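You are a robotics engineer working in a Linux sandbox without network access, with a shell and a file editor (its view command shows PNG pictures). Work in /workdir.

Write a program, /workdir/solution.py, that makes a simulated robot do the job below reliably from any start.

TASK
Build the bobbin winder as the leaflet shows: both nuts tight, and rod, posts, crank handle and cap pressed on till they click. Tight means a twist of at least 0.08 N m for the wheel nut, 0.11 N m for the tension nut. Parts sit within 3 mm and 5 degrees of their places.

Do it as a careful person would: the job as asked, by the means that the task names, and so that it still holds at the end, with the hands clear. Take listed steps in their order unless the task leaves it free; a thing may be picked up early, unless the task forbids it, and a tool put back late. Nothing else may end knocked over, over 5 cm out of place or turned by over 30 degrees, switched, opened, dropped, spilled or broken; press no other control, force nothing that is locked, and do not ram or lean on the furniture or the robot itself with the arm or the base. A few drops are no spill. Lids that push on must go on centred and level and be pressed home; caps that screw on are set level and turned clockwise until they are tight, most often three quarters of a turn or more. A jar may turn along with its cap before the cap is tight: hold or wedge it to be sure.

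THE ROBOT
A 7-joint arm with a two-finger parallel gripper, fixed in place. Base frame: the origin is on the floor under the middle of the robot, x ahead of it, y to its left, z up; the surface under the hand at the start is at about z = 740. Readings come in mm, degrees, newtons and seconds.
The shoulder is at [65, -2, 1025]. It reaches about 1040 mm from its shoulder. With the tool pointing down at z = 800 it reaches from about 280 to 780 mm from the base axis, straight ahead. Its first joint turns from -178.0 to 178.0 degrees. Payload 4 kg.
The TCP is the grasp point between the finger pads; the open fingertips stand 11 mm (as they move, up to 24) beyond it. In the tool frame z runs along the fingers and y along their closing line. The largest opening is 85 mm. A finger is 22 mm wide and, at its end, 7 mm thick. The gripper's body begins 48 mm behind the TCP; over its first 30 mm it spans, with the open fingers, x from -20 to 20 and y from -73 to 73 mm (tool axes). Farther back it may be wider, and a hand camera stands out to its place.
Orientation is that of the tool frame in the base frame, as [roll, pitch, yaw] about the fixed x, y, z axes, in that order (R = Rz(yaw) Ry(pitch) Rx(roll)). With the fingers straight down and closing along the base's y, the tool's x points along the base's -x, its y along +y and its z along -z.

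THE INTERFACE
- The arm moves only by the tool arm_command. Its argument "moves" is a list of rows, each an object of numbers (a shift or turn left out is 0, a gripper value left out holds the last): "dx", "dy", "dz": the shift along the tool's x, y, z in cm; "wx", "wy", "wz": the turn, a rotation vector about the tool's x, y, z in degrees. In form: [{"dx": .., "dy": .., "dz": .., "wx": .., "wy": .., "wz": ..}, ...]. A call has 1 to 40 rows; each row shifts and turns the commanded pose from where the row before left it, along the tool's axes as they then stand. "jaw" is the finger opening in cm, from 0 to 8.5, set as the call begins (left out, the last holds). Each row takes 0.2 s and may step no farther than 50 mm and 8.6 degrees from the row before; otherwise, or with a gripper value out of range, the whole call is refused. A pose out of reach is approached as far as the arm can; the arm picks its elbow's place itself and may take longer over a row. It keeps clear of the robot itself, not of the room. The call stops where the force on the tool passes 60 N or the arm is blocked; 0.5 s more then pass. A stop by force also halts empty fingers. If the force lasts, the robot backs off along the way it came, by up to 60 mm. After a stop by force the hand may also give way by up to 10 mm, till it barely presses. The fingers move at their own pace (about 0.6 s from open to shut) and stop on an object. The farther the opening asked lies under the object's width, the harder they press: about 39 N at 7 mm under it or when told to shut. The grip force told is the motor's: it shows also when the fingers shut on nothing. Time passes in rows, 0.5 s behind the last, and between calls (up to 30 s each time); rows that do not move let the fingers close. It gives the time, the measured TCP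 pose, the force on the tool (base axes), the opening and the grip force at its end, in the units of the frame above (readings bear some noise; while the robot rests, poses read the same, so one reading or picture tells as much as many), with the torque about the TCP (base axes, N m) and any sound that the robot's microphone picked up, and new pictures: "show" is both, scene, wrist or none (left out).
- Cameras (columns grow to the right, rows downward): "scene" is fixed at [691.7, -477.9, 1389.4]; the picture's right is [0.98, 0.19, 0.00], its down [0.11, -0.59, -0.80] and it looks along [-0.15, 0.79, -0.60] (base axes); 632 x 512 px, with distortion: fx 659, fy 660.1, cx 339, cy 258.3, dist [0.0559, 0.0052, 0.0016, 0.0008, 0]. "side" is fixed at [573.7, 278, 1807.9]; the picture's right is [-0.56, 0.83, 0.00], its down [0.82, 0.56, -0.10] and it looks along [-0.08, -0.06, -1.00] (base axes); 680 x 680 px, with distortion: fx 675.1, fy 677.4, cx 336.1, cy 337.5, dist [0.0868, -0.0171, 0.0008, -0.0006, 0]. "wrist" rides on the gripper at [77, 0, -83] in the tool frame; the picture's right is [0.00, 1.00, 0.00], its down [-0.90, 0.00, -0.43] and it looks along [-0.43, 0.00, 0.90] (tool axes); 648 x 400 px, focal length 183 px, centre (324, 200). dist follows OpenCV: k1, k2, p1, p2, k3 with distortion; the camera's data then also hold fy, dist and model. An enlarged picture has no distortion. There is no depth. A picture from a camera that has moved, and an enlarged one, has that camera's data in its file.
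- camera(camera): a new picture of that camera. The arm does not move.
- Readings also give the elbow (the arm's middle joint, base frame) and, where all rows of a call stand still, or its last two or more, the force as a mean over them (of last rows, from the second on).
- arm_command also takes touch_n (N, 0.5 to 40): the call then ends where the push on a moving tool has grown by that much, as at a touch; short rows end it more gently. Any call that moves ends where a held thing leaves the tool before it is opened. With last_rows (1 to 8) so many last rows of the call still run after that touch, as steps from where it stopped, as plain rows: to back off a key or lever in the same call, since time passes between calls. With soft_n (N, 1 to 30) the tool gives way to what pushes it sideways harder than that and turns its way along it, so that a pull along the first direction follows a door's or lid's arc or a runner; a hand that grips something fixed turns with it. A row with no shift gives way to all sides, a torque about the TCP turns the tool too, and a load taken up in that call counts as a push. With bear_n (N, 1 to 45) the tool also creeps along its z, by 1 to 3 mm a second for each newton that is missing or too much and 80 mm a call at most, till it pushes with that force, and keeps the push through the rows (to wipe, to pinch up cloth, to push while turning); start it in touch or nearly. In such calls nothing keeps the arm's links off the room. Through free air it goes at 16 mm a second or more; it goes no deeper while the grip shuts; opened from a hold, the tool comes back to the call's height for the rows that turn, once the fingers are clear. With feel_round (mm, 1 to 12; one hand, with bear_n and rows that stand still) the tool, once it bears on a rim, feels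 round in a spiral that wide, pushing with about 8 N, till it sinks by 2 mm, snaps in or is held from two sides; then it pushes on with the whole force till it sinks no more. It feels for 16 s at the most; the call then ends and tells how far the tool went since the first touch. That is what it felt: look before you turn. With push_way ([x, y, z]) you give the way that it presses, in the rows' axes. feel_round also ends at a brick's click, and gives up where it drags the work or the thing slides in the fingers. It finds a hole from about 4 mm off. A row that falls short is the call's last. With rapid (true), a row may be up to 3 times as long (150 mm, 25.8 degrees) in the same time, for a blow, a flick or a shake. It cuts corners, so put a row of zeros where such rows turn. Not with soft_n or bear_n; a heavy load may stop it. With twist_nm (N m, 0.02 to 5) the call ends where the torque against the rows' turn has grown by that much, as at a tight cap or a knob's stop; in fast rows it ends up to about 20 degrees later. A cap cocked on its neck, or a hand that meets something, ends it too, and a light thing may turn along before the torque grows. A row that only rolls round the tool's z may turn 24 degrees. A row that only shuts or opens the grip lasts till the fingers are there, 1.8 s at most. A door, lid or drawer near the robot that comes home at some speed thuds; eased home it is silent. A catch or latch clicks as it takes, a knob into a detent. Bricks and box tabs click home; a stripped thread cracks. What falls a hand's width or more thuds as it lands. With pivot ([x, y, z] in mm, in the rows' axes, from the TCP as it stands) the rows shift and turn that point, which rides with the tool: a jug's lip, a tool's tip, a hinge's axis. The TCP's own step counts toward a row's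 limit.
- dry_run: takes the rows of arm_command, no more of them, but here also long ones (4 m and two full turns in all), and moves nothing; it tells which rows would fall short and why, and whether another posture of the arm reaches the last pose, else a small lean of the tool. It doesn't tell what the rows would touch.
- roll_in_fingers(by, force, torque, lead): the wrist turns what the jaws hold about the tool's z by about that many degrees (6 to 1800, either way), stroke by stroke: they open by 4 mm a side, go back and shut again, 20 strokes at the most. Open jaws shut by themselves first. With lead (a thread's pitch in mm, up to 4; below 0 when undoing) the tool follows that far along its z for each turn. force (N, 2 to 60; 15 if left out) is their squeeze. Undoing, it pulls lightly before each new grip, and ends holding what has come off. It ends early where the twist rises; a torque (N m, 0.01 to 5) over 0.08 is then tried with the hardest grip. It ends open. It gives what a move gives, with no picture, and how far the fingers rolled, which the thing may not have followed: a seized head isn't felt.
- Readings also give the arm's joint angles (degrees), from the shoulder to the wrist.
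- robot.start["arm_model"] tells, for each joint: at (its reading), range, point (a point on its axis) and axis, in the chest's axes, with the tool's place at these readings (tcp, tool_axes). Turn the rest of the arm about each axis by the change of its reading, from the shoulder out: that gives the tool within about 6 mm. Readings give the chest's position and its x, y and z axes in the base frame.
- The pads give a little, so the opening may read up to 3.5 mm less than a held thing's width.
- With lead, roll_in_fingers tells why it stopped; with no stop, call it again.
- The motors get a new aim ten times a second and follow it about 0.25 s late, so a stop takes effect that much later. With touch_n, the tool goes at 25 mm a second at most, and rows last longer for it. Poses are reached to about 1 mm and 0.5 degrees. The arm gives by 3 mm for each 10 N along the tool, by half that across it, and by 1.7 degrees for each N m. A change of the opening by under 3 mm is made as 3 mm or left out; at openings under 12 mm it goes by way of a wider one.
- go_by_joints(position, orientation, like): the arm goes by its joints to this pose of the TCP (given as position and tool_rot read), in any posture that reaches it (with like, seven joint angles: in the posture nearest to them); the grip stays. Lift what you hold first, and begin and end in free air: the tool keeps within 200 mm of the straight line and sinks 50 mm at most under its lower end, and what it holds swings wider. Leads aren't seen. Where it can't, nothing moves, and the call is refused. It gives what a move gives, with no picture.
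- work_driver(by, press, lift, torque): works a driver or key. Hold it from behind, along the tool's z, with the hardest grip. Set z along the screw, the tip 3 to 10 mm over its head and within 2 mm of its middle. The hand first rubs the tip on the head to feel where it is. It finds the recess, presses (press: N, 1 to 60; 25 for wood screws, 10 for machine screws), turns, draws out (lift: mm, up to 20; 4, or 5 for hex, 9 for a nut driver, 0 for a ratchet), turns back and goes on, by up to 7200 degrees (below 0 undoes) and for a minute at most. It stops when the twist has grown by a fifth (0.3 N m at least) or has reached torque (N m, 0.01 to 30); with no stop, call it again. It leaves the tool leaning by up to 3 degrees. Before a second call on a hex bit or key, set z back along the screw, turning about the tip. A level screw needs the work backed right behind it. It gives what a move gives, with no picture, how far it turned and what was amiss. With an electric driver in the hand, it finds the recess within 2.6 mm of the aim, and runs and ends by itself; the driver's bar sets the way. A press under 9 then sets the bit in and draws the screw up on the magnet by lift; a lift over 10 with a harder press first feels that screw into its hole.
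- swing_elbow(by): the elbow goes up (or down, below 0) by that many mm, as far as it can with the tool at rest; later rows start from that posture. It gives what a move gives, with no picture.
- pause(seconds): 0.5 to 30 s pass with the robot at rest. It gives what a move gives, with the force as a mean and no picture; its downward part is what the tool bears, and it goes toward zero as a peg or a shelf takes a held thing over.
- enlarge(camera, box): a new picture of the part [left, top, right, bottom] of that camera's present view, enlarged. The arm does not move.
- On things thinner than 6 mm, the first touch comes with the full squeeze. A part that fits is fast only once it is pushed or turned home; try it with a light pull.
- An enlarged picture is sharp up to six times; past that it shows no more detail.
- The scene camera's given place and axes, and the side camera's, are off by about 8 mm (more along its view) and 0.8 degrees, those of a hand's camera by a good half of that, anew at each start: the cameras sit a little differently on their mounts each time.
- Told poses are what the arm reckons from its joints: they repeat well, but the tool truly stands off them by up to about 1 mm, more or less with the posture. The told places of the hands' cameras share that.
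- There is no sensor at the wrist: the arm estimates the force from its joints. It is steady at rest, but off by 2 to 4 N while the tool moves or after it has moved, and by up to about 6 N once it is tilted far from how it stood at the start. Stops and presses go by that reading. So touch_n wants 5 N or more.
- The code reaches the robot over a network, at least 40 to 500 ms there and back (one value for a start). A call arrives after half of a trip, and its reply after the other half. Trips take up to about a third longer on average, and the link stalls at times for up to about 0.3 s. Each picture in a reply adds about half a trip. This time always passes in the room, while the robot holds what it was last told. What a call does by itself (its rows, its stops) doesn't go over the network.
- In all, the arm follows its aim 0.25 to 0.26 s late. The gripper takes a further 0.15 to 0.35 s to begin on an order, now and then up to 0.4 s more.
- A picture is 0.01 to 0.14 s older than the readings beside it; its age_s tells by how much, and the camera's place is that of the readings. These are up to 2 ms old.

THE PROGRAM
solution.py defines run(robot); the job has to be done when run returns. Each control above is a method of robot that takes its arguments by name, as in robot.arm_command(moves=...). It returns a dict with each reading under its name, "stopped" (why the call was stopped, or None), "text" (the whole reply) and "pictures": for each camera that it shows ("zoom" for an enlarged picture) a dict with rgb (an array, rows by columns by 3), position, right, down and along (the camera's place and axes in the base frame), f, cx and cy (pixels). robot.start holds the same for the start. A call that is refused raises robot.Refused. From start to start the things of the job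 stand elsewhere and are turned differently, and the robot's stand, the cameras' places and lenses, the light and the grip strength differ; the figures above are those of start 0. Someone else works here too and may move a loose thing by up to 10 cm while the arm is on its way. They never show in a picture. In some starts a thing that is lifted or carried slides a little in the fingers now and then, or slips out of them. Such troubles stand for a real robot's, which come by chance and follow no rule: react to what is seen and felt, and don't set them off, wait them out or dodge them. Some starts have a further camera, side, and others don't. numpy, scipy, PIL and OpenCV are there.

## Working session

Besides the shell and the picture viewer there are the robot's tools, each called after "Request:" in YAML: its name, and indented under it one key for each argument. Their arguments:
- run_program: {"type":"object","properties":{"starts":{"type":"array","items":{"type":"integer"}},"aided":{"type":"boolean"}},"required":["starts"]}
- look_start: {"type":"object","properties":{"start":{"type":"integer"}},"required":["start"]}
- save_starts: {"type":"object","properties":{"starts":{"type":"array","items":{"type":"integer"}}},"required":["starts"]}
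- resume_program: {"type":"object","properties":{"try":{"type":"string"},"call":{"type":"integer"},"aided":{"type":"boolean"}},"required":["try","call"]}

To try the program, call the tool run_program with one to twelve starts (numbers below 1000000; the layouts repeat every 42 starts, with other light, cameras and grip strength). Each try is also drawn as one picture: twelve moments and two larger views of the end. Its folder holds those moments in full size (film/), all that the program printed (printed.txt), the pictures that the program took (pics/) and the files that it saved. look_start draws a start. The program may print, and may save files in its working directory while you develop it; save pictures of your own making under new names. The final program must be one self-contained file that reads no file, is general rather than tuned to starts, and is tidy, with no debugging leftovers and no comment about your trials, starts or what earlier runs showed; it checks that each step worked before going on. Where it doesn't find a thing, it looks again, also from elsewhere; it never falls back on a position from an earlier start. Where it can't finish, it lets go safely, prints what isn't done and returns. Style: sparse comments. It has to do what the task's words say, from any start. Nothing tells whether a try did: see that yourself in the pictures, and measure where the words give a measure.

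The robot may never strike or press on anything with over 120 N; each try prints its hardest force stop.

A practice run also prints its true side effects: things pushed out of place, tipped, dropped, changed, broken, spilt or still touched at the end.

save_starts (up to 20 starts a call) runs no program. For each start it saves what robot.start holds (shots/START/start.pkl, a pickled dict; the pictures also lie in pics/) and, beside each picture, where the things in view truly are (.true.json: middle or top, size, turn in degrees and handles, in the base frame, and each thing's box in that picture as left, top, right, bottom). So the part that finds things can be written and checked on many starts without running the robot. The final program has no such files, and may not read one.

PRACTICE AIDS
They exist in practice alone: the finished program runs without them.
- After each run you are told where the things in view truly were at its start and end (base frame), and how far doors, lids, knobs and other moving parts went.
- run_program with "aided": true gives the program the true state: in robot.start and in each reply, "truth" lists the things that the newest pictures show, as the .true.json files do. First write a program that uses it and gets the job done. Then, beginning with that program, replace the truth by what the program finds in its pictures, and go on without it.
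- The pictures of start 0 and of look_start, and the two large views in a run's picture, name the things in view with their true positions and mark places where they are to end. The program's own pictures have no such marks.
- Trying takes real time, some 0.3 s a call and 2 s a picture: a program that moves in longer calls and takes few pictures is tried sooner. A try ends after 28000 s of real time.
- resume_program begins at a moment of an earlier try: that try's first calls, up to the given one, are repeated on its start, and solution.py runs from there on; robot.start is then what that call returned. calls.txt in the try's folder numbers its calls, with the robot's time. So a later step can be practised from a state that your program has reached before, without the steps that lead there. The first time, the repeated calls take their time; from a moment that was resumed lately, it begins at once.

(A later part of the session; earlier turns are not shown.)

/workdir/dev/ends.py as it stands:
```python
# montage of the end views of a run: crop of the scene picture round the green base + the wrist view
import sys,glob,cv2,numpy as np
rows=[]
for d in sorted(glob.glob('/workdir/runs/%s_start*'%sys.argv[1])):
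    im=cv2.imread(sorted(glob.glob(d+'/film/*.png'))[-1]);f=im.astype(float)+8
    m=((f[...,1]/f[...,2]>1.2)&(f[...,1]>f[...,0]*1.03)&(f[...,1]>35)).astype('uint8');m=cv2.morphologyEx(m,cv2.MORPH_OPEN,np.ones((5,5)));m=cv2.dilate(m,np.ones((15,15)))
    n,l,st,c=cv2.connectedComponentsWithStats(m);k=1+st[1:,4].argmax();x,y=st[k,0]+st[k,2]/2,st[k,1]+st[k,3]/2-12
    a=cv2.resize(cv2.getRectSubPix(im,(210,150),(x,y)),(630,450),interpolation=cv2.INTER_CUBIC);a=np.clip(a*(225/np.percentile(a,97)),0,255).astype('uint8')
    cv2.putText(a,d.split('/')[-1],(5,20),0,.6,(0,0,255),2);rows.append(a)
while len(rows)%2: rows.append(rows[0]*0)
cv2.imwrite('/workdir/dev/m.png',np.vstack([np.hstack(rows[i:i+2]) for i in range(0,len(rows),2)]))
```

```bash
cd /workdir && cmp solution.py dev/solution_054.py && wc solution.py && python3 dev/ends.py 055; pgrep -af memmon; ls
```

```text
  2112  12159 101789 solution.py
1198 /bin/bash dev/memmon.sh
dev
pics
runs
shots
solution.py
src
start0
```

View /workdir/dev/m.png

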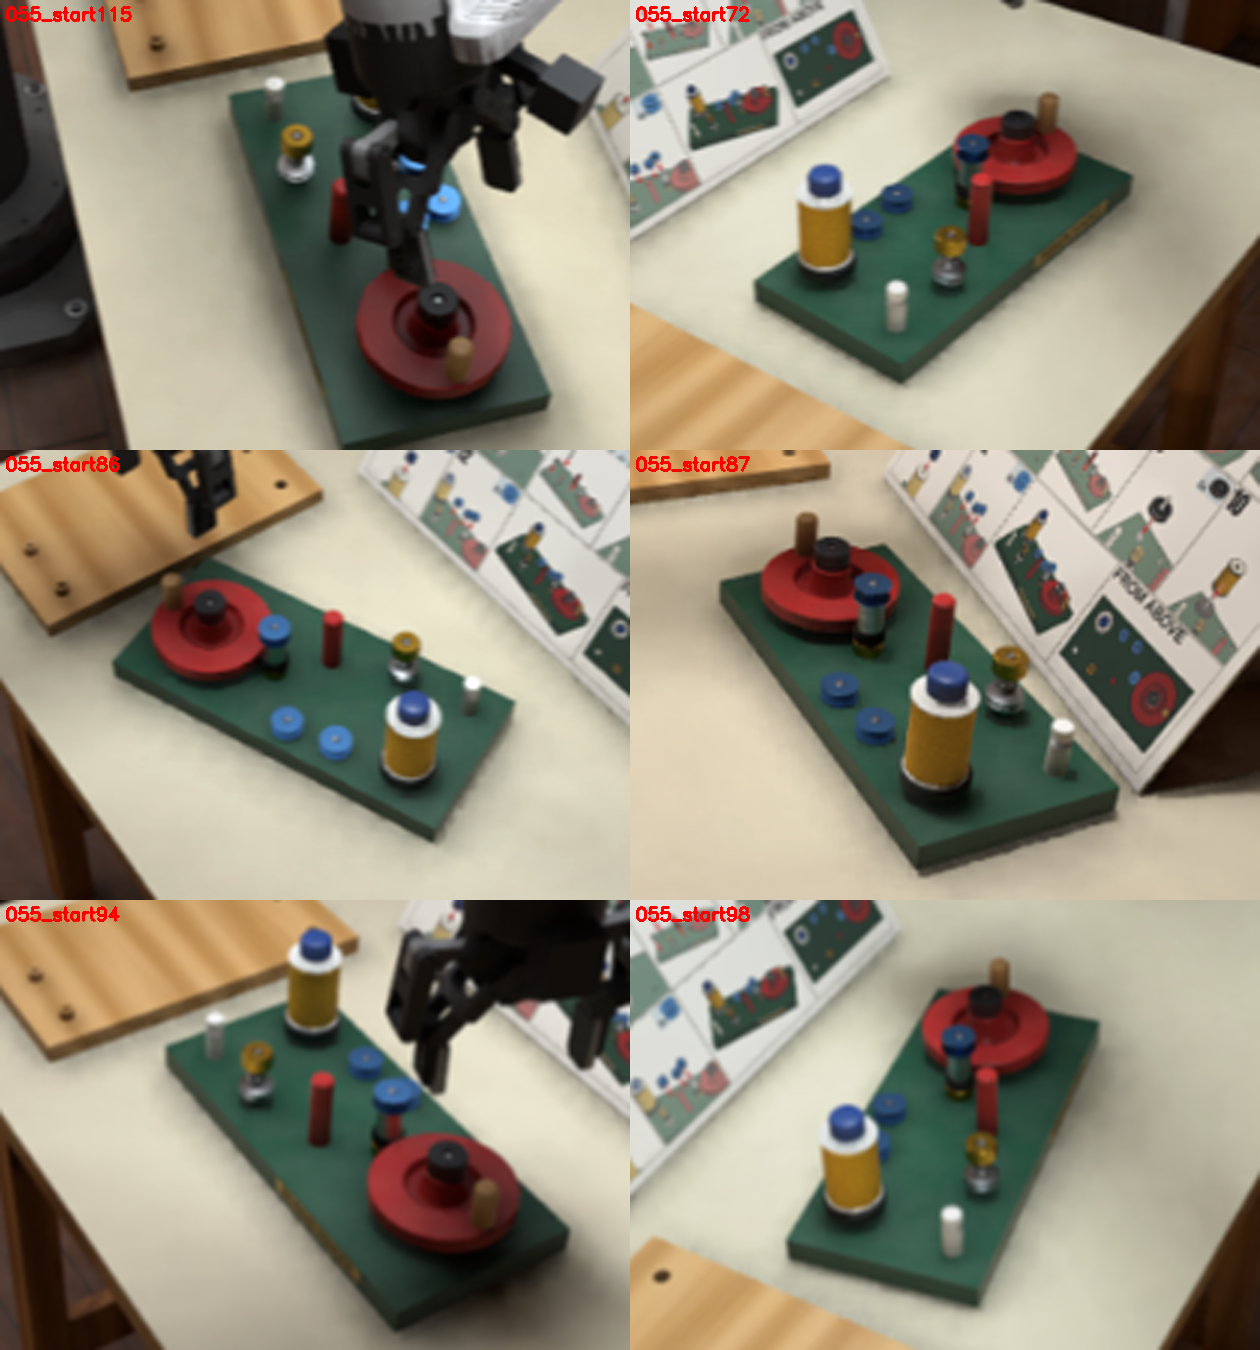

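Request:
run_program:
  starts: [32,33,34,35,36]

```text
start 32: the program ran to its end; ended at 1938 s after 965 calls; force stops 0; side effects: none; picture: runs/056_start32/film.png
truly, at the start (base frame, mm): winder base middle [455.0, -200.0, 775.0], turned -90.0 degrees; brass collar middle [563.0, -119.0, 745.0], turned 109.0 degrees; brass collar middle [279.0, -82.0, 745.0], turned -108.0 degrees; drive wheel middle [416.0, -432.0, 753.0], turned 95.0 degrees; tyred spindle middle [608.0, -162.0, 764.0], turned -139.0 degrees; tension disc middle [339.0, 85.0, 766.0], turned -90.0 degrees; tension disc middle [339.0, 27.0, 766.0], turned -90.0 degrees; tension spring middle [523.0, 88.0, 764.0], turned 34.0 degrees; spool seat middle [303.0, -435.0, 744.0], turned -88.0 degrees; large spool middle [570.0, -382.0, 769.0], turned 76.0 degrees; metal bobbin middle [452.0, 186.0, 752.0], turned -147.0 degrees; metal bobbin middle [270.0, 86.0, 745.0], turned -143.0 degrees; metal bobbin middle [600.0, -42.0, 745.0], turned 37.0 degrees; wheel nut middle [353.0, -101.0, 746.0], turned 141.0 degrees; crank handle middle [563.0, -536.0, 748.0], turned -68.0 degrees; tension nut middle [465.0, 39.0, 762.0], turned -152.0 degrees
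truly, at the end (base frame, mm): winder base middle [455.0, -200.0, 775.0], turned -90.0 degrees; brass collar middle [463.0, -292.0, 767.0], turned 23.0 degrees; brass collar middle [462.0, -230.0, 767.0], turned 149.0 degrees; drive wheel middle [463.0, -292.0, 785.0], turned -89.0 degrees; tyred spindle middle [463.0, -230.0, 796.0], turned 130.0 degrees; tension disc middle [412.0, -138.0, 777.0], turned 172.0 degrees; tension disc middle [413.0, -139.0, 772.0], turned -172.0 degrees; tension spring middle [412.0, -138.0, 788.0], turned -54.0 degrees; spool seat middle [491.0, -92.0, 773.0], turned 84.0 degrees; large spool middle [491.0, -92.0, 806.0], turned -16.0 degrees; metal bobbin middle [463.0, -230.0, 813.0], turned 113.0 degrees; metal bobbin middle [505.0, -192.0, 767.0], turned -105.0 degrees; metal bobbin middle [501.0, -150.0, 767.0], turned -52.0 degrees; wheel nut middle [463.0, -292.0, 806.0], turned 84.0 degrees; crank handle middle [464.0, -331.0, 800.0], turned -126.0 degrees; tension nut middle [413.0, -138.0, 802.0], turned 108.0 degrees
The bobbin winder is built; 5 clicks were heard.

start 33: the program ran to its end; ended at 1721 s after 921 calls; force stops 0; side effects: none; picture: runs/056_start33/film.png
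truly, at the start (base frame, mm): winder base middle [396.0, -187.0, 775.0], turned -86.0 degrees; brass collar middle [418.0, 51.0, 761.0], turned 46.0 degrees; brass collar middle [505.0, -71.0, 745.0], turned -168.0 degrees; drive wheel middle [354.0, -419.0, 753.0], turned -7.0 degrees; tyred spindle middle [334.0, 31.0, 780.0], turned -138.0 degrees; tension disc middle [289.0, 85.0, 766.0], turned -90.0 degrees; tension disc middle [289.0, 27.0, 766.0], turned -90.0 degrees; tension spring middle [430.0, 12.0, 764.0], turned -7.0 degrees; spool seat middle [457.0, -465.0, 744.0], turned -10.0 degrees; large spool middle [552.0, -549.0, 769.0], turned 44.0 degrees; metal bobbin middle [319.0, 196.0, 745.0], turned -126.0 degrees; metal bobbin middle [566.0, -19.0, 745.0], turned -10.0 degrees; metal bobbin middle [607.0, 110.0, 745.0], turned 55.0 degrees; wheel nut middle [272.0, 190.0, 746.0], turned 119.0 degrees; crank handle middle [244.0, -459.0, 748.0], turned -134.0 degrees; tension nut middle [566.0, 74.0, 750.0], turned -106.0 degrees
truly, at the end (base frame, mm): winder base middle [396.0, -187.0, 775.0], turned -86.0 degrees; brass collar middle [406.0, -217.0, 767.0], turned -24.0 degrees; brass collar middle [411.0, -278.0, 767.0], turned 162.0 degrees; drive wheel middle [411.0, -278.0, 785.0], turned -85.0 degrees; tyred spindle middle [406.0, -217.0, 796.0], turned 129.0 degrees; tension disc middle [349.0, -129.0, 777.0], turned 170.0 degrees; tension disc middle [349.0, -129.0, 772.0], turned -154.0 degrees; tension spring middle [349.0, -130.0, 788.0], turned -100.0 degrees; spool seat middle [423.0, -77.0, 773.0], turned -103.0 degrees; large spool middle [423.0, -77.0, 806.0], turned -155.0 degrees; metal bobbin middle [406.0, -217.0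, 813.0], turned 73.0 degrees; metal bobbin middle [437.0, -134.0, 767.0], turned 55.0 degrees; metal bobbin middle [445.0, -176.0, 767.0], turned -38.0 degrees; wheel nut middle [411.0, -279.0, 806.0], turned -63.0 degrees; crank handle middle [415.0, -317.0, 800.0], turned -147.0 degrees; tension nut middle [349.0, -129.0, 802.0], turned -42.0 degrees
The bobbin winder is built; 5 clicks were heard.

start 34: the program ran to its end; ended at 2046 s after 932 calls; force stops 0; side effects: none; picture: runs/056_start34/film.png
truly, at the start (base frame, mm): winder base middle [484.0, -223.0, 775.0], turned -87.0 degrees; brass collar middle [529.0, 208.0, 745.0], turned -3.0 degrees; brass collar middle [300.0, 199.0, 745.0], turned -124.0 degrees; drive wheel middle [413.0, -477.0, 753.0], turned 13.0 degrees; tyred spindle middle [336.0, -183.0, 764.0], turned 26.0 degrees; tension disc middle [339.0, 85.0, 766.0], turned -90.0 degrees; tension disc middle [339.0, 27.0, 766.0], turned -90.0 degrees; tension spring middle [406.0, -12.0, 748.0], turned 1.0 degrees; spool seat middle [359.0, -319.0, 744.0], turned -153.0 degrees; large spool middle [654.0, -506.0, 769.0], turned -142.0 degrees; metal bobbin middle [605.0, -150.0, 745.0], turned 25.0 degrees; metal bobbin middle [527.0, -17.0, 745.0], turned 104.0 degrees; metal bobbin middle [407.0, 139.0, 761.0], turned 58.0 degrees; wheel nut middle [330.0, -23.0, 746.0], turned -171.0 degrees; crank handle middle [496.0, -460.0, 748.0], turned 87.0 degrees; tension nut middle [637.0, 182.0, 746.0], turned 132.0 degrees
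truly, at the end (base frame, mm): winder base middle [484.0, -223.0, 775.0], turned -87.0 degrees; brass collar middle [497.0, -315.0, 767.0], turned -95.0 degrees; brass collar middle [493.0, -253.0, 767.0], turned 83.0 degrees; drive wheel middle [497.0, -314.0, 785.0], turned -88.0 degrees; tyred spindle middle [493.0, -252.0, 796.0], turned 148.0 degrees; tension disc middle [439.0, -163.0, 777.0], turned 176.0 degrees; tension disc middle [439.0, -163.0, 772.0], turned -170.0 degrees; tension spring middle [439.0, -163.0, 788.0], turned 65.0 degrees; spool seat middle [514.0, -113.0, 773.0], turned 60.0 degrees; large spool middle [514.0, -114.0, 806.0], turned -13.0 degrees; metal bobbin middle [527.0, -171.0, 767.0], turned -60.0 degrees; metal bobbin middle [533.0, -213.0, 767.0], turned 93.0 degrees; metal bobbin middle [493.0, -252.0, 813.0], turned -37.0 degrees; wheel nut middle [497.0, -314.0, 806.0], turned 65.0 degrees; crank handle middle [498.0, -353.0, 800.0], turned -134.0 degrees; tension nut middle [439.0, -163.0, 802.0], turned 19.0 degrees
The bobbin winder is built; 5 clicks were heard.

start 35: the program ran to its end; ended at 2001 s after 1076 calls; force stops 0; side effects: none; picture: runs/056_start35/film.png
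truly, at the start (base frame, mm): winder base middle [267.0, -354.0, 775.0], turned -134.0 degrees; brass collar middle [380.0, -403.0, 745.0], turned -133.0 degrees; brass collar middle [353.0, -63.0, 745.0], turned -119.0 degrees; drive wheel middle [7.0, -491.0, 753.0], turned 102.0 degrees; tyred spindle middle [625.0, -106.0, 764.0], turned -111.0 degrees; tension disc middle [406.0, -74.0, 766.0], turned -135.0 degrees; tension disc middle [365.0, -115.0, 766.0], turned -135.0 degrees; tension spring middle [462.0, -278.0, 748.0], turned 41.0 degrees; spool seat middle [110.0, -549.0, 744.0], turned -46.0 degrees; large spool middle [76.0, -362.0, 769.0], turned -54.0 degrees; metal bobbin middle [394.0, -14.0, 745.0], turned 8.0 degrees; metal bobbin middle [512.0, -40.0, 745.0], turned -8.0 degrees; metal bobbin middle [351.0, -443.0, 745.0], turned -3.0 degrees; wheel nut middle [663.0, -219.0, 752.0], turned 39.0 degrees; crank handle middle [220.0, -587.0, 748.0], turned -84.0 degrees; tension nut middle [287.0, -130.0, 746.0], turned -30.0 degrees
truly, at the end (base frame, mm): winder base middle [267.0, -354.0, 775.0], turned -134.0 degrees; brass collar middle [209.0, -426.0, 767.0], turned -118.0 degrees; brass collar middle [252.0, -381.0, 767.0], turned 166.0 degrees; drive wheel middle [210.0, -426.0, 785.0], turned -136.0 degrees; tyred spindle middle [252.0, -381.0, 796.0], turned 115.0 degrees; tension disc middle [279.0, -281.0, 777.0], turned 129.0 degrees; tension disc middle [279.0, -280.0, 772.0], turned 136.0 degrees; tension spring middle [280.0, -281.0, 788.0], turned 57.0 degrees; spool seat middle [367.0, -301.0, 773.0], turned 55.0 degrees; large spool middle [368.0, -300.0, 806.0], turned -34.0 degrees; metal bobbin middle [309.0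, -383.0, 767.0], turned -112.0 degrees; metal bobbin middle [252.0, -381.0, 813.0], turned -173.0 degrees; metal bobbin middle [335.0, -350.0, 767.0], turned -125.0 degrees; wheel nut middle [209.0, -426.0, 806.0], turned -44.0 degrees; crank handle middle [182.0, -453.0, 800.0], turned -126.0 degrees; tension nut middle [279.0, -280.0, 802.0], turned -136.0 degrees
Setback: the metal bobbin is not where it was.
The bobbin winder is built; 5 clicks were heard.

start 36: the program ran to its end; ended at 2257 s after 1069 calls; force stops 0; side effects: none; picture: runs/056_start36/film.png
truly, at the start (base frame, mm): winder base middle [539.0, 143.0, 775.0], turned -48.0 degrees; brass collar middle [460.0, 483.0, 750.0], turned -43.0 degrees; brass collar middle [513.0, 338.0, 745.0], turned -5.0 degrees; drive wheel middle [709.0, -57.0, 753.0], turned -137.0 degrees; tyred spindle middle [303.0, 517.0, 764.0], turned 35.0 degrees; tension disc middle [250.0, 300.0, 766.0], turned -45.0 degrees; tension disc middle [291.0, 259.0, 766.0], turned -45.0 degrees; tension spring middle [198.0, 297.0, 748.0], turned -117.0 degrees; spool seat middle [755.0, 66.0, 744.0], turned 103.0 degrees; large spool middle [665.0, 222.0, 769.0], turned -85.0 degrees; metal bobbin middle [274.0, 438.0, 761.0], turned -135.0 degrees; metal bobbin middle [387.0, 428.0, 761.0], turned -82.0 degrees; metal bobbin middle [359.0, 98.0, 745.0], turned -134.0 degrees; wheel nut middle [182.0, 381.0, 746.0], turned 124.0 degrees; crank handle middle [849.0, 98.0, 748.0], turned 127.0 degrees; tension nut middle [296.0, 346.0, 762.0], turned 112.0 degrees
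truly, at the end (base frame, mm): winder base middle [539.0, 143.0, 775.0], turned -48.0 degrees; brass collar middle [565.0, 126.0, 767.0], turned -123.0 degrees; brass collar middle [606.0, 81.0, 767.0], turned -51.0 degrees; drive wheel middle [606.0, 81.0, 785.0], turned -49.0 degrees; tyred spindle middle [565.0, 126.0, 796.0], turned -13.0 degrees; tension disc middle [466.0, 161.0, 777.0], turned -145.0 degrees; tension disc middle [466.0, 161.0, 772.0], turned -145.0 degrees; tension spring middle [465.0, 161.0, 788.0], turned 172.0 degrees; spool seat middle [493.0, 247.0, 773.0], turned -174.0 degrees; large spool middle [492.0, 247.0, 806.0], turned -133.0 degrees; metal bobbin middle [565.0, 127.0, 813.0], turned 169.0 degrees; metal bobbin middle [570.0, 183.0, 767.0], turned 28.0 degrees; metal bobbin middle [539.0, 211.0, 767.0], turned 168.0 degrees; wheel nut middle [606.0, 80.0, 806.0], turned 125.0 degrees; crank handle middle [632.0, 51.0, 800.0], turned -88.0 degrees; tension nut middle [466.0, 161.0, 802.0], turned 47.0 degrees
Setback: the drive wheel is not where it was.
The bobbin winder is built; 5 clicks were heard.
```

```bash
cd /workdir && python3 dev/ends.py 056
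```

```text
(no output)
```

View /workdir/dev/m.png

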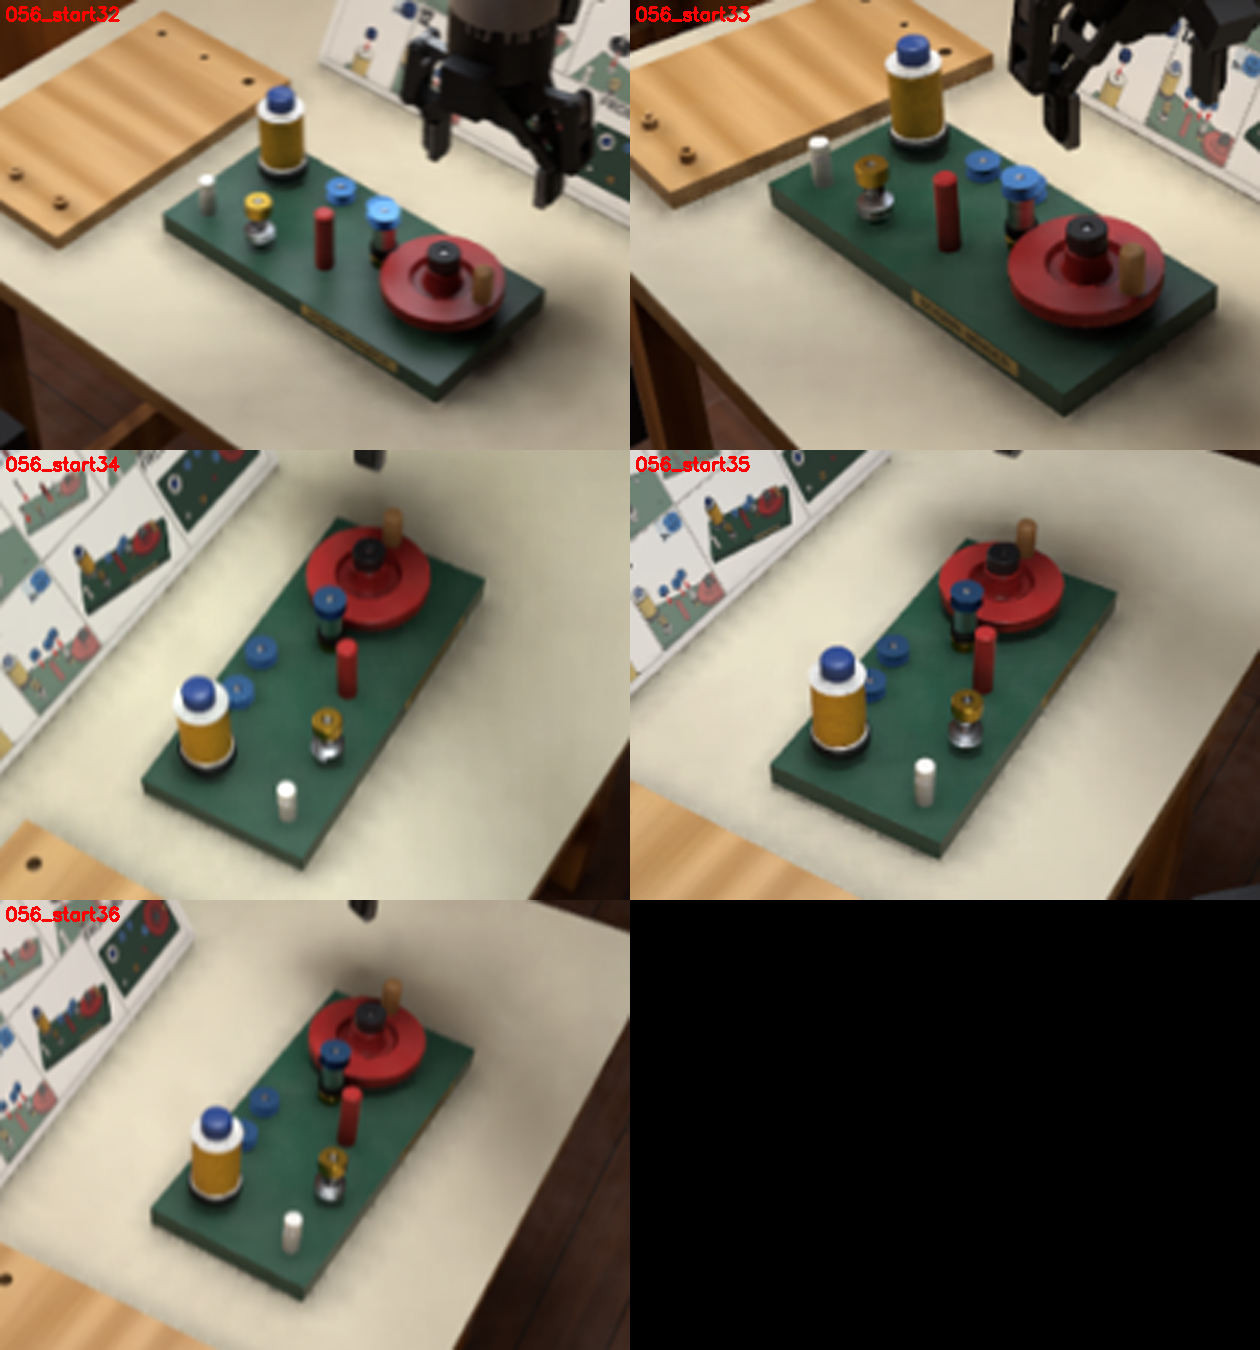

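Request:
run_program:
  starts: [37,38,39,40,41]

```text
start 37: the program ran to its end; ended at 1915 s after 1109 calls; force stops 0; side effects: none; picture: runs/057_start37/film.png
truly, at the start (base frame, mm): winder base middle [422.0, -155.0, 775.0], turned -90.0 degrees; brass collar middle [293.0, -89.0, 745.0], turned -123.0 degrees; brass collar middle [239.0, 255.0, 745.0], turned 89.0 degrees; drive wheel middle [270.0, -426.0, 753.0], turned 97.0 degrees; tyred spindle middle [392.0, 192.0, 780.0], turned 58.0 degrees; tension disc middle [310.0, 157.0, 766.0], turned -92.0 degrees; tension disc middle [308.0, 99.0, 766.0], turned -92.0 degrees; tension spring middle [266.0, -13.0, 748.0], turned 27.0 degrees; spool seat middle [518.0, -351.0, 744.0], turned -179.0 degrees; large spool middle [466.0, -493.0, 769.0], turned -95.0 degrees; metal bobbin middle [585.0, 177.0, 745.0], turned -141.0 degrees; metal bobbin middle [436.0, 53.0, 752.0], turned -177.0 degrees; metal bobbin middle [263.0, 146.0, 745.0], turned 122.0 degrees; wheel nut middle [264.0, 82.0, 746.0], turned 41.0 degrees; crank handle middle [540.0, -428.0, 748.0], turned -80.0 degrees; tension nut middle [562.0, 10.0, 746.0], turned 122.0 degrees
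truly, at the end (base frame, mm): winder base middle [422.0, -155.0, 775.0], turned -90.0 degrees; brass collar middle [430.0, -247.0, 767.0], turned -165.0 degrees; brass collar middle [430.0, -185.0, 767.0], turned -39.0 degrees; drive wheel middle [430.0, -247.0, 785.0], turned -91.0 degrees; tyred spindle middle [430.0, -185.0, 796.0], turned -34.0 degrees; tension disc middle [380.0, -93.0, 777.0], turned 171.0 degrees; tension disc middle [380.0, -93.0, 772.0], turned 180.0 degrees; tension spring middle [380.0, -94.0, 788.0], turned -77.0 degrees; spool seat middle [458.0, -48.0, 773.0], turned 39.0 degrees; large spool middle [458.0, -47.0, 806.0], turned 174.0 degrees; metal bobbin middle [472.0, -147.0, 767.0], turned 136.0 degrees; metal bobbin middle [468.0, -105.0, 767.0], turned 59.0 degrees; metal bobbin middle [430.0, -185.0, 813.0], turned 39.0 degrees; wheel nut middle [430.0, -247.0, 806.0], turned -49.0 degrees; crank handle middle [430.0, -286.0, 800.0], turned -155.0 degrees; tension nut middle [380.0, -94.0, 802.0], turned 18.0 degrees
Setback: the drive wheel is not where it was.
The bobbin winder is built; 5 clicks were heard.

start 38: the program ran to its end; ended at 2437 s after 1077 calls; force stops 0; side effects: none; picture: runs/057_start38/film.png
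truly, at the start (base frame, mm): winder base middle [569.0, 286.0, 775.0], turned -45.0 degrees; brass collar middle [613.0, 402.0, 745.0], turned -158.0 degrees; brass collar middle [437.0, 274.0, 745.0], turned 45.0 degrees; drive wheel middle [720.0, 80.0, 753.0], turned -36.0 degrees; tyred spindle middle [474.0, 624.0, 764.0], turned 40.0 degrees; tension disc middle [286.0, 406.0, 766.0], turned -45.0 degrees; tension disc middle [327.0, 365.0, 766.0], turned -45.0 degrees; tension spring middle [390.0, 256.0, 748.0], turned 102.0 degrees; spool seat middle [784.0, 200.0, 744.0], turned -132.0 degrees; large spool middle [751.0, -51.0, 769.0], turned -59.0 degrees; metal bobbin middle [379.0, 332.0, 745.0], turned 31.0 degrees; metal bobbin middle [390.0, 428.0, 761.0], turned 21.0 degrees; metal bobbin middle [479.0, 465.0, 753.0], turned 55.0 degrees; wheel nut middle [212.0, 402.0, 746.0], turned -79.0 degrees; crank handle middle [518.0, 159.0, 748.0], turned 54.0 degrees; tension nut middle [501.0, 583.0, 746.0], turned -119.0 degrees
truly, at the end (base frame, mm): winder base middle [569.0, 286.0, 775.0], turned -45.0 degrees; brass collar middle [640.0, 227.0, 767.0], turned 60.0 degrees; brass collar middle [596.0, 270.0, 767.0], turned -22.0 degrees; drive wheel middle [639.0, 227.0, 785.0], turned -45.0 degrees; tyred spindle middle [596.0, 270.0, 796.0], turned -28.0 degrees; tension disc middle [495.0, 300.0, 777.0], turned -49.0 degrees; tension disc middle [496.0, 300.0, 772.0], turned -128.0 degrees; tension spring middle [495.0, 300.0, 788.0], turned 56.0 degrees; spool seat middle [518.0, 387.0, 773.0], turned 49.0 degrees; large spool middle [518.0, 387.0, 806.0], turned -102.0 degrees; metal bobbin middle [599.0, 327.0, 767.0], turned 157.0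 degrees; metal bobbin middle [596.0, 270.0, 813.0], turned -24.0 degrees; metal bobbin middle [567.0, 354.0, 767.0], turned -169.0 degrees; wheel nut middle [640.0, 227.0, 806.0], turned -132.0 degrees; crank handle middle [667.0, 200.0, 800.0], turned -63.0 degrees; tension nut middle [496.0, 300.0, 802.0], turned 150.0 degrees
Setback: the drive wheel is not where it was.
The bobbin winder is built; 5 clicks were heard.

start 39: the program ran to its end; ended at 1968 s after 1203 calls; force stops 0; side effects: none; picture: runs/057_start39/film.png
truly, at the start (base frame, mm): winder base middle [464.0, 325.0, 775.0], turned -43.0 degrees; brass collar middle [290.0, 427.0, 761.0], turned -162.0 degrees; brass collar middle [182.0, 365.0, 745.0], turned -80.0 degrees; drive wheel middle [613.0, 97.0, 753.0], turned -98.0 degrees; tyred spindle middle [602.0, 343.0, 764.0], turned 51.0 degrees; tension disc middle [205.0, 455.0, 766.0], turned -45.0 degrees; tension disc middle [246.0, 414.0, 766.0], turned -45.0 degrees; tension spring middle [361.0, 242.0, 748.0], turned 145.0 degrees; spool seat middle [586.0, -77.0, 744.0], turned 163.0 degrees; large spool middle [723.0, 251.0, 769.0], turned 32.0 degrees; metal bobbin middle [178.0, 490.0, 761.0], turned -110.0 degrees; metal bobbin middle [290.0, 704.0, 745.0], turned -166.0 degrees; metal bobbin middle [275.0, 343.0, 745.0], turned -153.0 degrees; wheel nut middle [84.0, 514.0, 746.0], turned 46.0 degrees; crank handle middle [777.0, 225.0, 748.0], turned -78.0 degrees; tension nut middle [474.0, 474.0, 746.0], turned -58.0 degrees
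truly, at the end (base frame, mm): winder base middle [464.0, 325.0, 775.0], turned -43.0 degrees; brass collar middle [537.0, 269.0, 767.0], turned 141.0 degrees; brass collar middle [492.0, 311.0, 767.0], turned 159.0 degrees; drive wheel middle [537.0, 269.0, 785.0], turned -44.0 degrees; tyred spindle middle [492.0, 311.0, 796.0], turned 2.0 degrees; tension disc middle [390.0, 337.0, 777.0], turned -67.0 degrees; tension disc middle [390.0, 337.0, 772.0], turned -156.0 degrees; tension spring middle [390.0, 336.0, 788.0], turned 87.0 degrees; spool seat middle [409.0, 425.0, 773.0], turned 82.0 degrees; large spool middle [410.0, 425.0, 806.0], turned -110.0 degrees; metal bobbin middle [492.0, 368.0, 767.0], turned -167.0 degrees; metal bobbin middle [492.0, 311.0, 813.0], turned 57.0 degrees; metal bobbin middle [459.0, 393.0, 767.0], turned 106.0 degrees; wheel nut middle [537.0, 269.0, 806.0], turned -110.0 degrees; crank handle middle [565.0, 242.0, 800.0], turned -85.0 degrees; tension nut middle [390.0, 337.0, 802.0], turned -129.0 degrees
Setback: the fingers shut to 0.0 mm in place of the spool seat.
Setback: stopped in row 9: the held thing left the tool; the commanded pose is now the measured one.
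The bobbin winder is built; 5 clicks were heard.

start 40: the program ran to its end; ended at 1767 s after 901 calls; force stops 0; side effects: none; picture: runs/057_start40/film.png
truly, at the start (base frame, mm): winder base middle [497.0, 298.0, 775.0], turned -31.0 degrees; brass collar middle [96.0, 375.0, 745.0], turned -114.0 degrees; brass collar middle [289.0, 477.0, 761.0], turned 169.0 degrees; drive wheel middle [504.0, 23.0, 753.0], turned -22.0 degrees; tyred spindle middle [211.0, 242.0, 764.0], turned -20.0 degrees; tension disc middle [144.0, 406.0, 766.0], turned -45.0 degrees; tension disc middle [185.0, 365.0, 766.0], turned -45.0 degrees; tension spring middle [334.0, 258.0, 748.0], turned -164.0 degrees; spool seat middle [712.0, 102.0, 744.0], turned 132.0 degrees; large spool middle [782.0, 230.0, 769.0], turned -147.0 degrees; metal bobbin middle [267.0, 379.0, 745.0], turned -47.0 degrees; metal bobbin middle [289.0, 663.0, 745.0], turned -131.0 degrees; metal bobbin middle [359.0, 624.0, 745.0], turned -136.0 degrees; wheel nut middle [383.0, 468.0, 746.0], turned 94.0 degrees; crank handle middle [609.0, 55.0, 748.0], turned -63.0 degrees; tension nut middle [311.0, 544.0, 762.0], turned 6.0 degrees
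truly, at the end (base frame, mm): winder base middle [497.0, 298.0, 775.0], turned -31.0 degrees; brass collar middle [527.0, 290.0, 767.0], turned 162.0 degrees; brass collar middle [579.0, 258.0, 767.0], turned 142.0 degrees; drive wheel middle [579.0, 258.0, 785.0], turned -31.0 degrees; tyred spindle middle [527.0, 290.0, 796.0], turned 64.0 degrees; tension disc middle [422.0, 294.0, 777.0], turned -136.0 degrees; tension disc middle [422.0, 294.0, 772.0], turned -129.0 degrees; tension spring middle [421.0, 294.0, 788.0], turned 165.0 degrees; spool seat middle [423.0, 385.0, 773.0], turned 168.0 degrees; large spool middle [423.0, 385.0, 806.0], turned -180.0 degrees; metal bobbin middle [478.0, 363.0, 767.0], turned -18.0 degrees; metal bobbin middle [526.0, 290.0, 813.0], turned 143.0 degrees; metal bobbin middle [516.0, 346.0, 767.0], turned -62.0 degrees; wheel nut middle [580.0, 258.0, 806.0], turned -37.0 degrees; crank handle middle [613.0, 238.0, 800.0], turned -58.0 degrees; tension nut middle [422.0, 294.0, 802.0], turned -53.0 degrees
The bobbin winder is built; 5 clicks were heard.

start 41: the program ran to its end; ended at 1767 s after 914 calls; force stops 0; side effects: none; picture: runs/057_start41/film.png
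truly, at the start (base frame, mm): winder base middle [426.0, -83.0, 775.0], turned -92.0 degrees; brass collar middle [364.0, 150.0, 761.0], turned 119.0 degrees; brass collar middle [260.0, -3.0, 745.0], turned -107.0 degrees; drive wheel middle [432.0, -391.0, 753.0], turned 18.0 degrees; tyred spindle middle [562.0, 295.0, 764.0], turned -58.0 degrees; tension disc middle [289.0, 185.0, 766.0], turned -90.0 degrees; tension disc middle [289.0, 127.0, 766.0], turned -90.0 degrees; tension spring middle [301.0, 59.0, 748.0], turned -156.0 degrees; spool seat middle [303.0, -285.0, 744.0], turned -14.0 degrees; large spool middle [557.0, -172.0, 769.0], turned -160.0 degrees; metal bobbin middle [600.0, 232.0, 745.0], turned -72.0 degrees; metal bobbin middle [254.0, 297.0, 745.0], turned -60.0 degrees; metal bobbin middle [423.0, 103.0, 761.0], turned 87.0 degrees; wheel nut middle [503.0, 287.0, 746.0], turned -128.0 degrees; crank handle middle [548.0, -276.0, 748.0], turned -63.0 degrees; tension nut middle [299.0, 264.0, 762.0], turned 52.0 degrees
truly, at the end (base frame, mm): winder base middle [426.0, -83.0, 775.0], turned -92.0 degrees; brass collar middle [433.0, -113.0, 767.0], turned 38.0 degrees; brass collar middle [431.0, -175.0, 767.0], turned 169.0 degrees; drive wheel middle [431.0, -174.0, 785.0], turned -91.0 degrees; tyred spindle middle [433.0, -113.0, 796.0], turned -150.0 degrees; tension disc middle [386.0, -19.0, 777.0], turned -105.0 degrees; tension disc middle [386.0, -20.0, 772.0], turned -92.0 degrees; tension spring middle [386.0, -19.0, 788.0], turned -151.0 degrees; spool seat middle [466.0, 24.0, 773.0], turned -107.0 degrees; large spool middle [465.0, 25.0, 806.0], turned 113.0 degrees; metal bobbin middle [477.0, -76.0, 767.0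], turned -29.0 degrees; metal bobbin middle [433.0, -113.0, 813.0], turned 148.0 degrees; metal bobbin middle [474.0, -35.0, 767.0], turned 29.0 degrees; wheel nut middle [431.0, -175.0, 806.0], turned 65.0 degrees; crank handle middle [430.0, -213.0, 800.0], turned -79.0 degrees; tension nut middle [386.0, -19.0, 802.0], turned -135.0 degrees
The bobbin winder is built; 5 clicks were heard.
```

```bash
cd /workdir && python3 dev/ends.py 057; cmp solution.py dev/solution_054.py && echo same; ls runs/057_start39 | head; cat runs/057_start39/printed.txt | head -20
```

```text
same
calls.txt
film
film.png
pics
printed.txt
solution.py
Setback: the fingers shut to 0.0 mm in place of the spool seat.
Setback: stopped in row 9: the held thing left the tool; the commanded pose is now the measured one.
The bobbin winder is built; 5 clicks were heard.
```

View /workdir/dev/m.png

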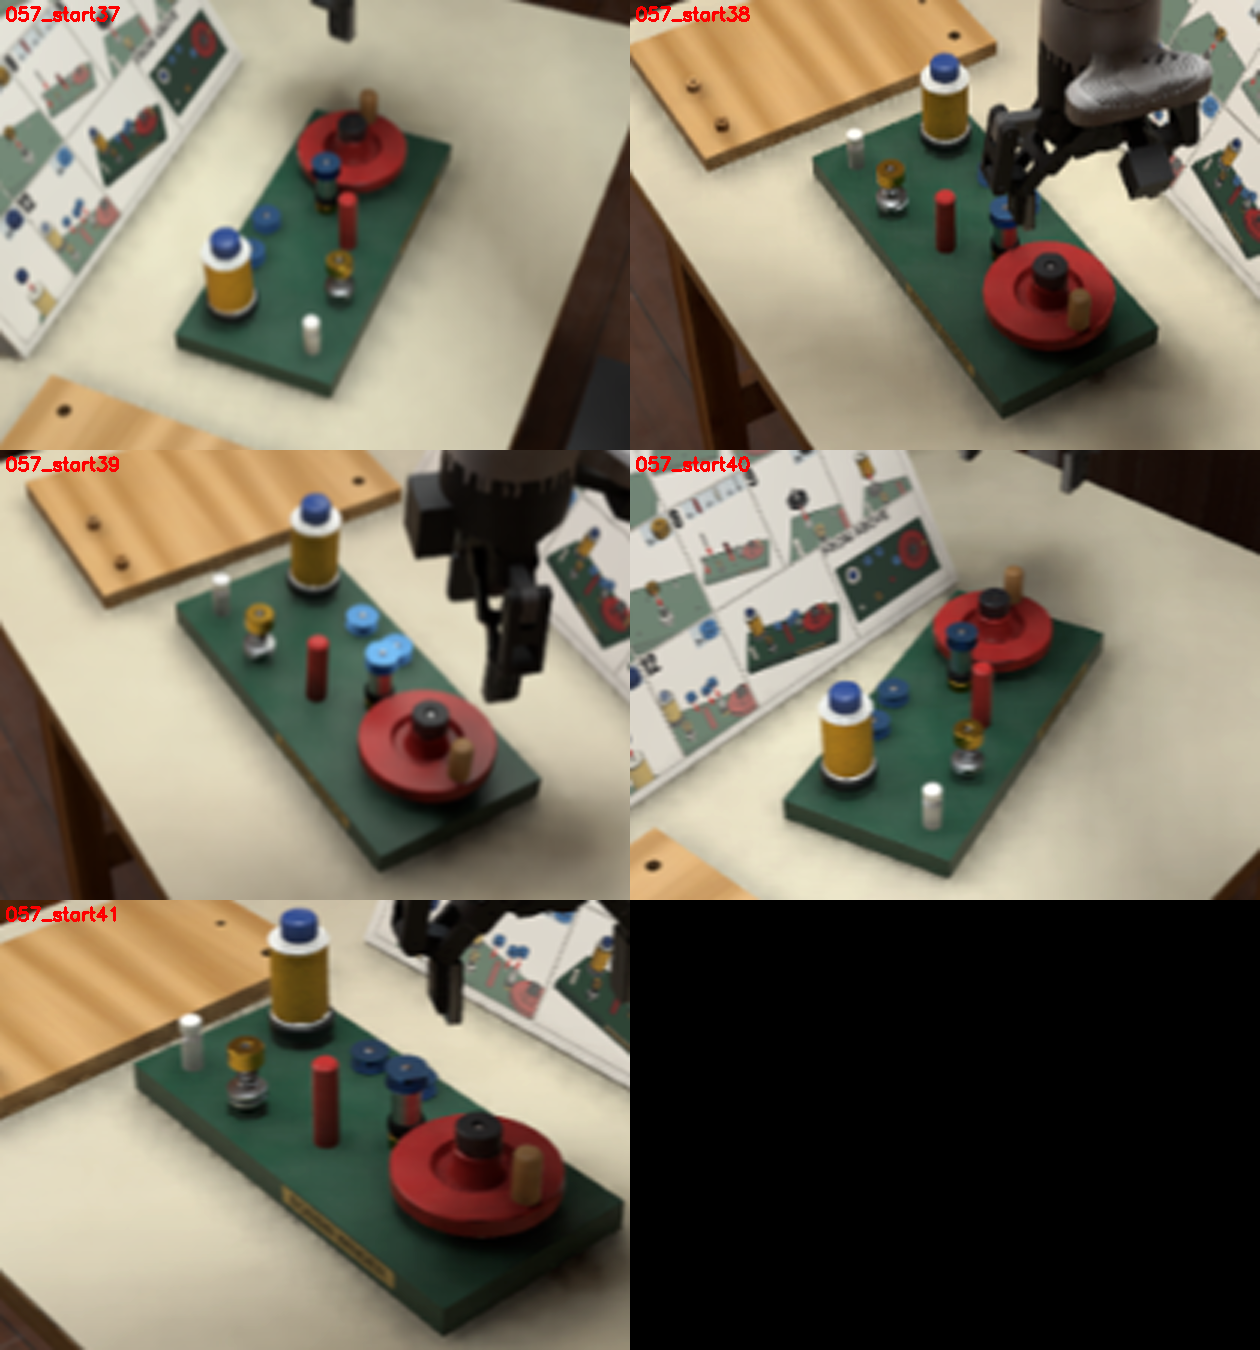

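```bash
cd /workdir && head -c 900 runs/057_start39/calls.txt; echo; grep -n -i "twist\|torque\|TIGHT" solution.py | head -40; echo; grep -n -i "twist" runs/057_start39/calls.txt | tail -5 | cut -c1-400; echo; grep -n -i "left the tool" runs/057_start39/calls.txt | cut -c1-300
```

```text
1 1.8 s arm_command
2 7.6 s go_by_joints
3 9.0 s pause
4 9.1 s camera
5 12.7 s arm_command
6 14.1 s pause
7 14.2 s camera
8 20.8 s arm_command
9 22.2 s pause
10 22.3 s camera
11 27.1 s arm_command
12 28.5 s pause
13 28.6 s camera
14 28.7 s enlarge
15 28.9 s enlarge
16 31.4 s arm_command
17 32.8 s pause
18 33.1 s camera
19 33.2 s enlarge
20 33.3 s enlarge
21 35.8 s arm_command
22 37.2 s pause
23 37.3 s camera
24 37.4 s enlarge
25 37.5 s enlarge
26 39.4 s arm_command
27 40.7 s pause
28 40.8 s camera
29 41.0 s enlarge
30 41.1 s enlarge
31 43.6 s arm_command
32 45.0 s pause
33 45.1 s camera
34 45.2 s enlarge
35 45.4 s enlarge
36 47.8 s arm_command
37 49.2 s pause
38 49.3 s camera
39 49.5 s enlarge
40 49.6 s enlarge
41 51.3 s arm_command
42 53.0 s arm_command
43 59.0 s go_by_joints
44 61.2 s arm_command
45 62.6 s pause
46 62.8 s camera
47 62.9 s enlarge
48 63.1 s enlarge
49 63.2 s enlarge
50 
71:def twist(x):
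1129:        return frame(thing.middle) @ twist(x) @ shifted(thing.pose, -thing.middle)
1443:        if not self.held and self.twisted():
1444:            self.untwist()
1462:    def twisted(self):
1467:    def untwist(self):
1533:                      mounting=lambda x: twist(x[4:]))
1534:        self.arm.mount = self.arm.mount @ twist(x[4:])
1931:    def tighten(self, thing, high):
1937:            tight = self.roll_nut()
1941:            tight = self.swing_nut(arc, width, high)
1943:        return tight
1946:        arm, rolled, tight = self.arm, 0.0, False
1947:        while not tight and rolled < 3600:
1948:            for by, torque in [(900, 0.2)] + 3 * [(60, 0.3)]:
1949:                reply = arm.note(arm.robot.roll_in_fingers(by=by, lead=LEAD, torque=torque))
1951:                if "twist" not in (arm.stopped or ""):
1953:                tight = True
1955:        return tight
1964:            arm.follow(way[1:], twist_nm=0.27)
1965:            stops = stops + 1 if "torque" in (arm.stopped or "") else 0
2061:                firm = self.tighten(thing, high)
```

```bash
cd /workdir && cat dev/tl.py | head -50; grep -n "#" solution.py | head -60; grep -n "open(\|import \|truth\|imwrite\|\.save" solution.py
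```

```text
# compact timeline of a clean run: tl.py RUN_startN [from to]
import sys
L=[l.split() for l in open('/workdir/runs/'+sys.argv[1]+'/calls.txt')]
a,b=(int(sys.argv[2]),int(sys.argv[3])) if len(sys.argv)>2 else (0,len(L))
c=dict(arm_command='.',pause='p',camera='C',enlarge='E',roll_in_fingers='R',go_by_joints='J')
for i in range(a,b,100): print('%4d %5.0f'%(i+1,float(L[i][1])),''.join(c[l[3]] for l in L[i:min(i+100,b)]))
22:# ---------------------------------------------------------------- geometry
139:# ---------------------------------------------------------------- the kit
271:            # A side face seen as a sliver blurs with the edge above it.
398:# ---------------------------------------------------------------- the hand's shape
473:# ---------------------------------------------------------------- pictures
475:CHANCE = 0.17  # share of an outline that clutter may bear out
672:# ---------------------------------------------------------------- the arm
888:# ---------------------------------------------------------------- the table and what is on it
1007:# ---------------------------------------------------------------- finding the parts
1010:LIKELY, SURE = 0.26, 0.33  # agreements from which a part counts as seen
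1012:         "blue": (-0.35, 0.6), "green": (-0.42, 0.17)}  # redness and blueness beside the table's
1209:# ---------------------------------------------------------------- choosing a grasp
1213:Grips = namedtuple("Grips", "poses costs width")  # tool poses in a part's frame, all turned alike
1216:DEAD_END = 14.0  # cost of a stopover from which a further one is needed
1396:# ---------------------------------------------------------------- the leaflet's steps
1398:# A part ends at a height over a place on the base, and first meets its mate a rise above that.
1420:SHORT_OF_HOME = {None: 0.0, "press": 1.5, "screw": 6.2}  # where a part comes to rest by itself
1428:# ---------------------------------------------------------------- moving about
1435:        self.held = None  # a Thing whose pose is in the tool frame
1501:# ---------------------------------------------------------------- looking about
1692:# ---------------------------------------------------------------- handling parts
1694:GIVE = 0.3  # how far the arm yields outward at a light touch
1695:LEAD = 1.0  # of the nuts' threads
2018:# ---------------------------------------------------------------- the job
2:import contextlib
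3:import functools
4:import itertools
5:from collections import namedtuple
7:import cv2
8:import numpy as np
9:from scipy import ndimage
10:from scipy.optimize import linear_sum_assignment
11:from scipy.spatial.transform import Rotation
```

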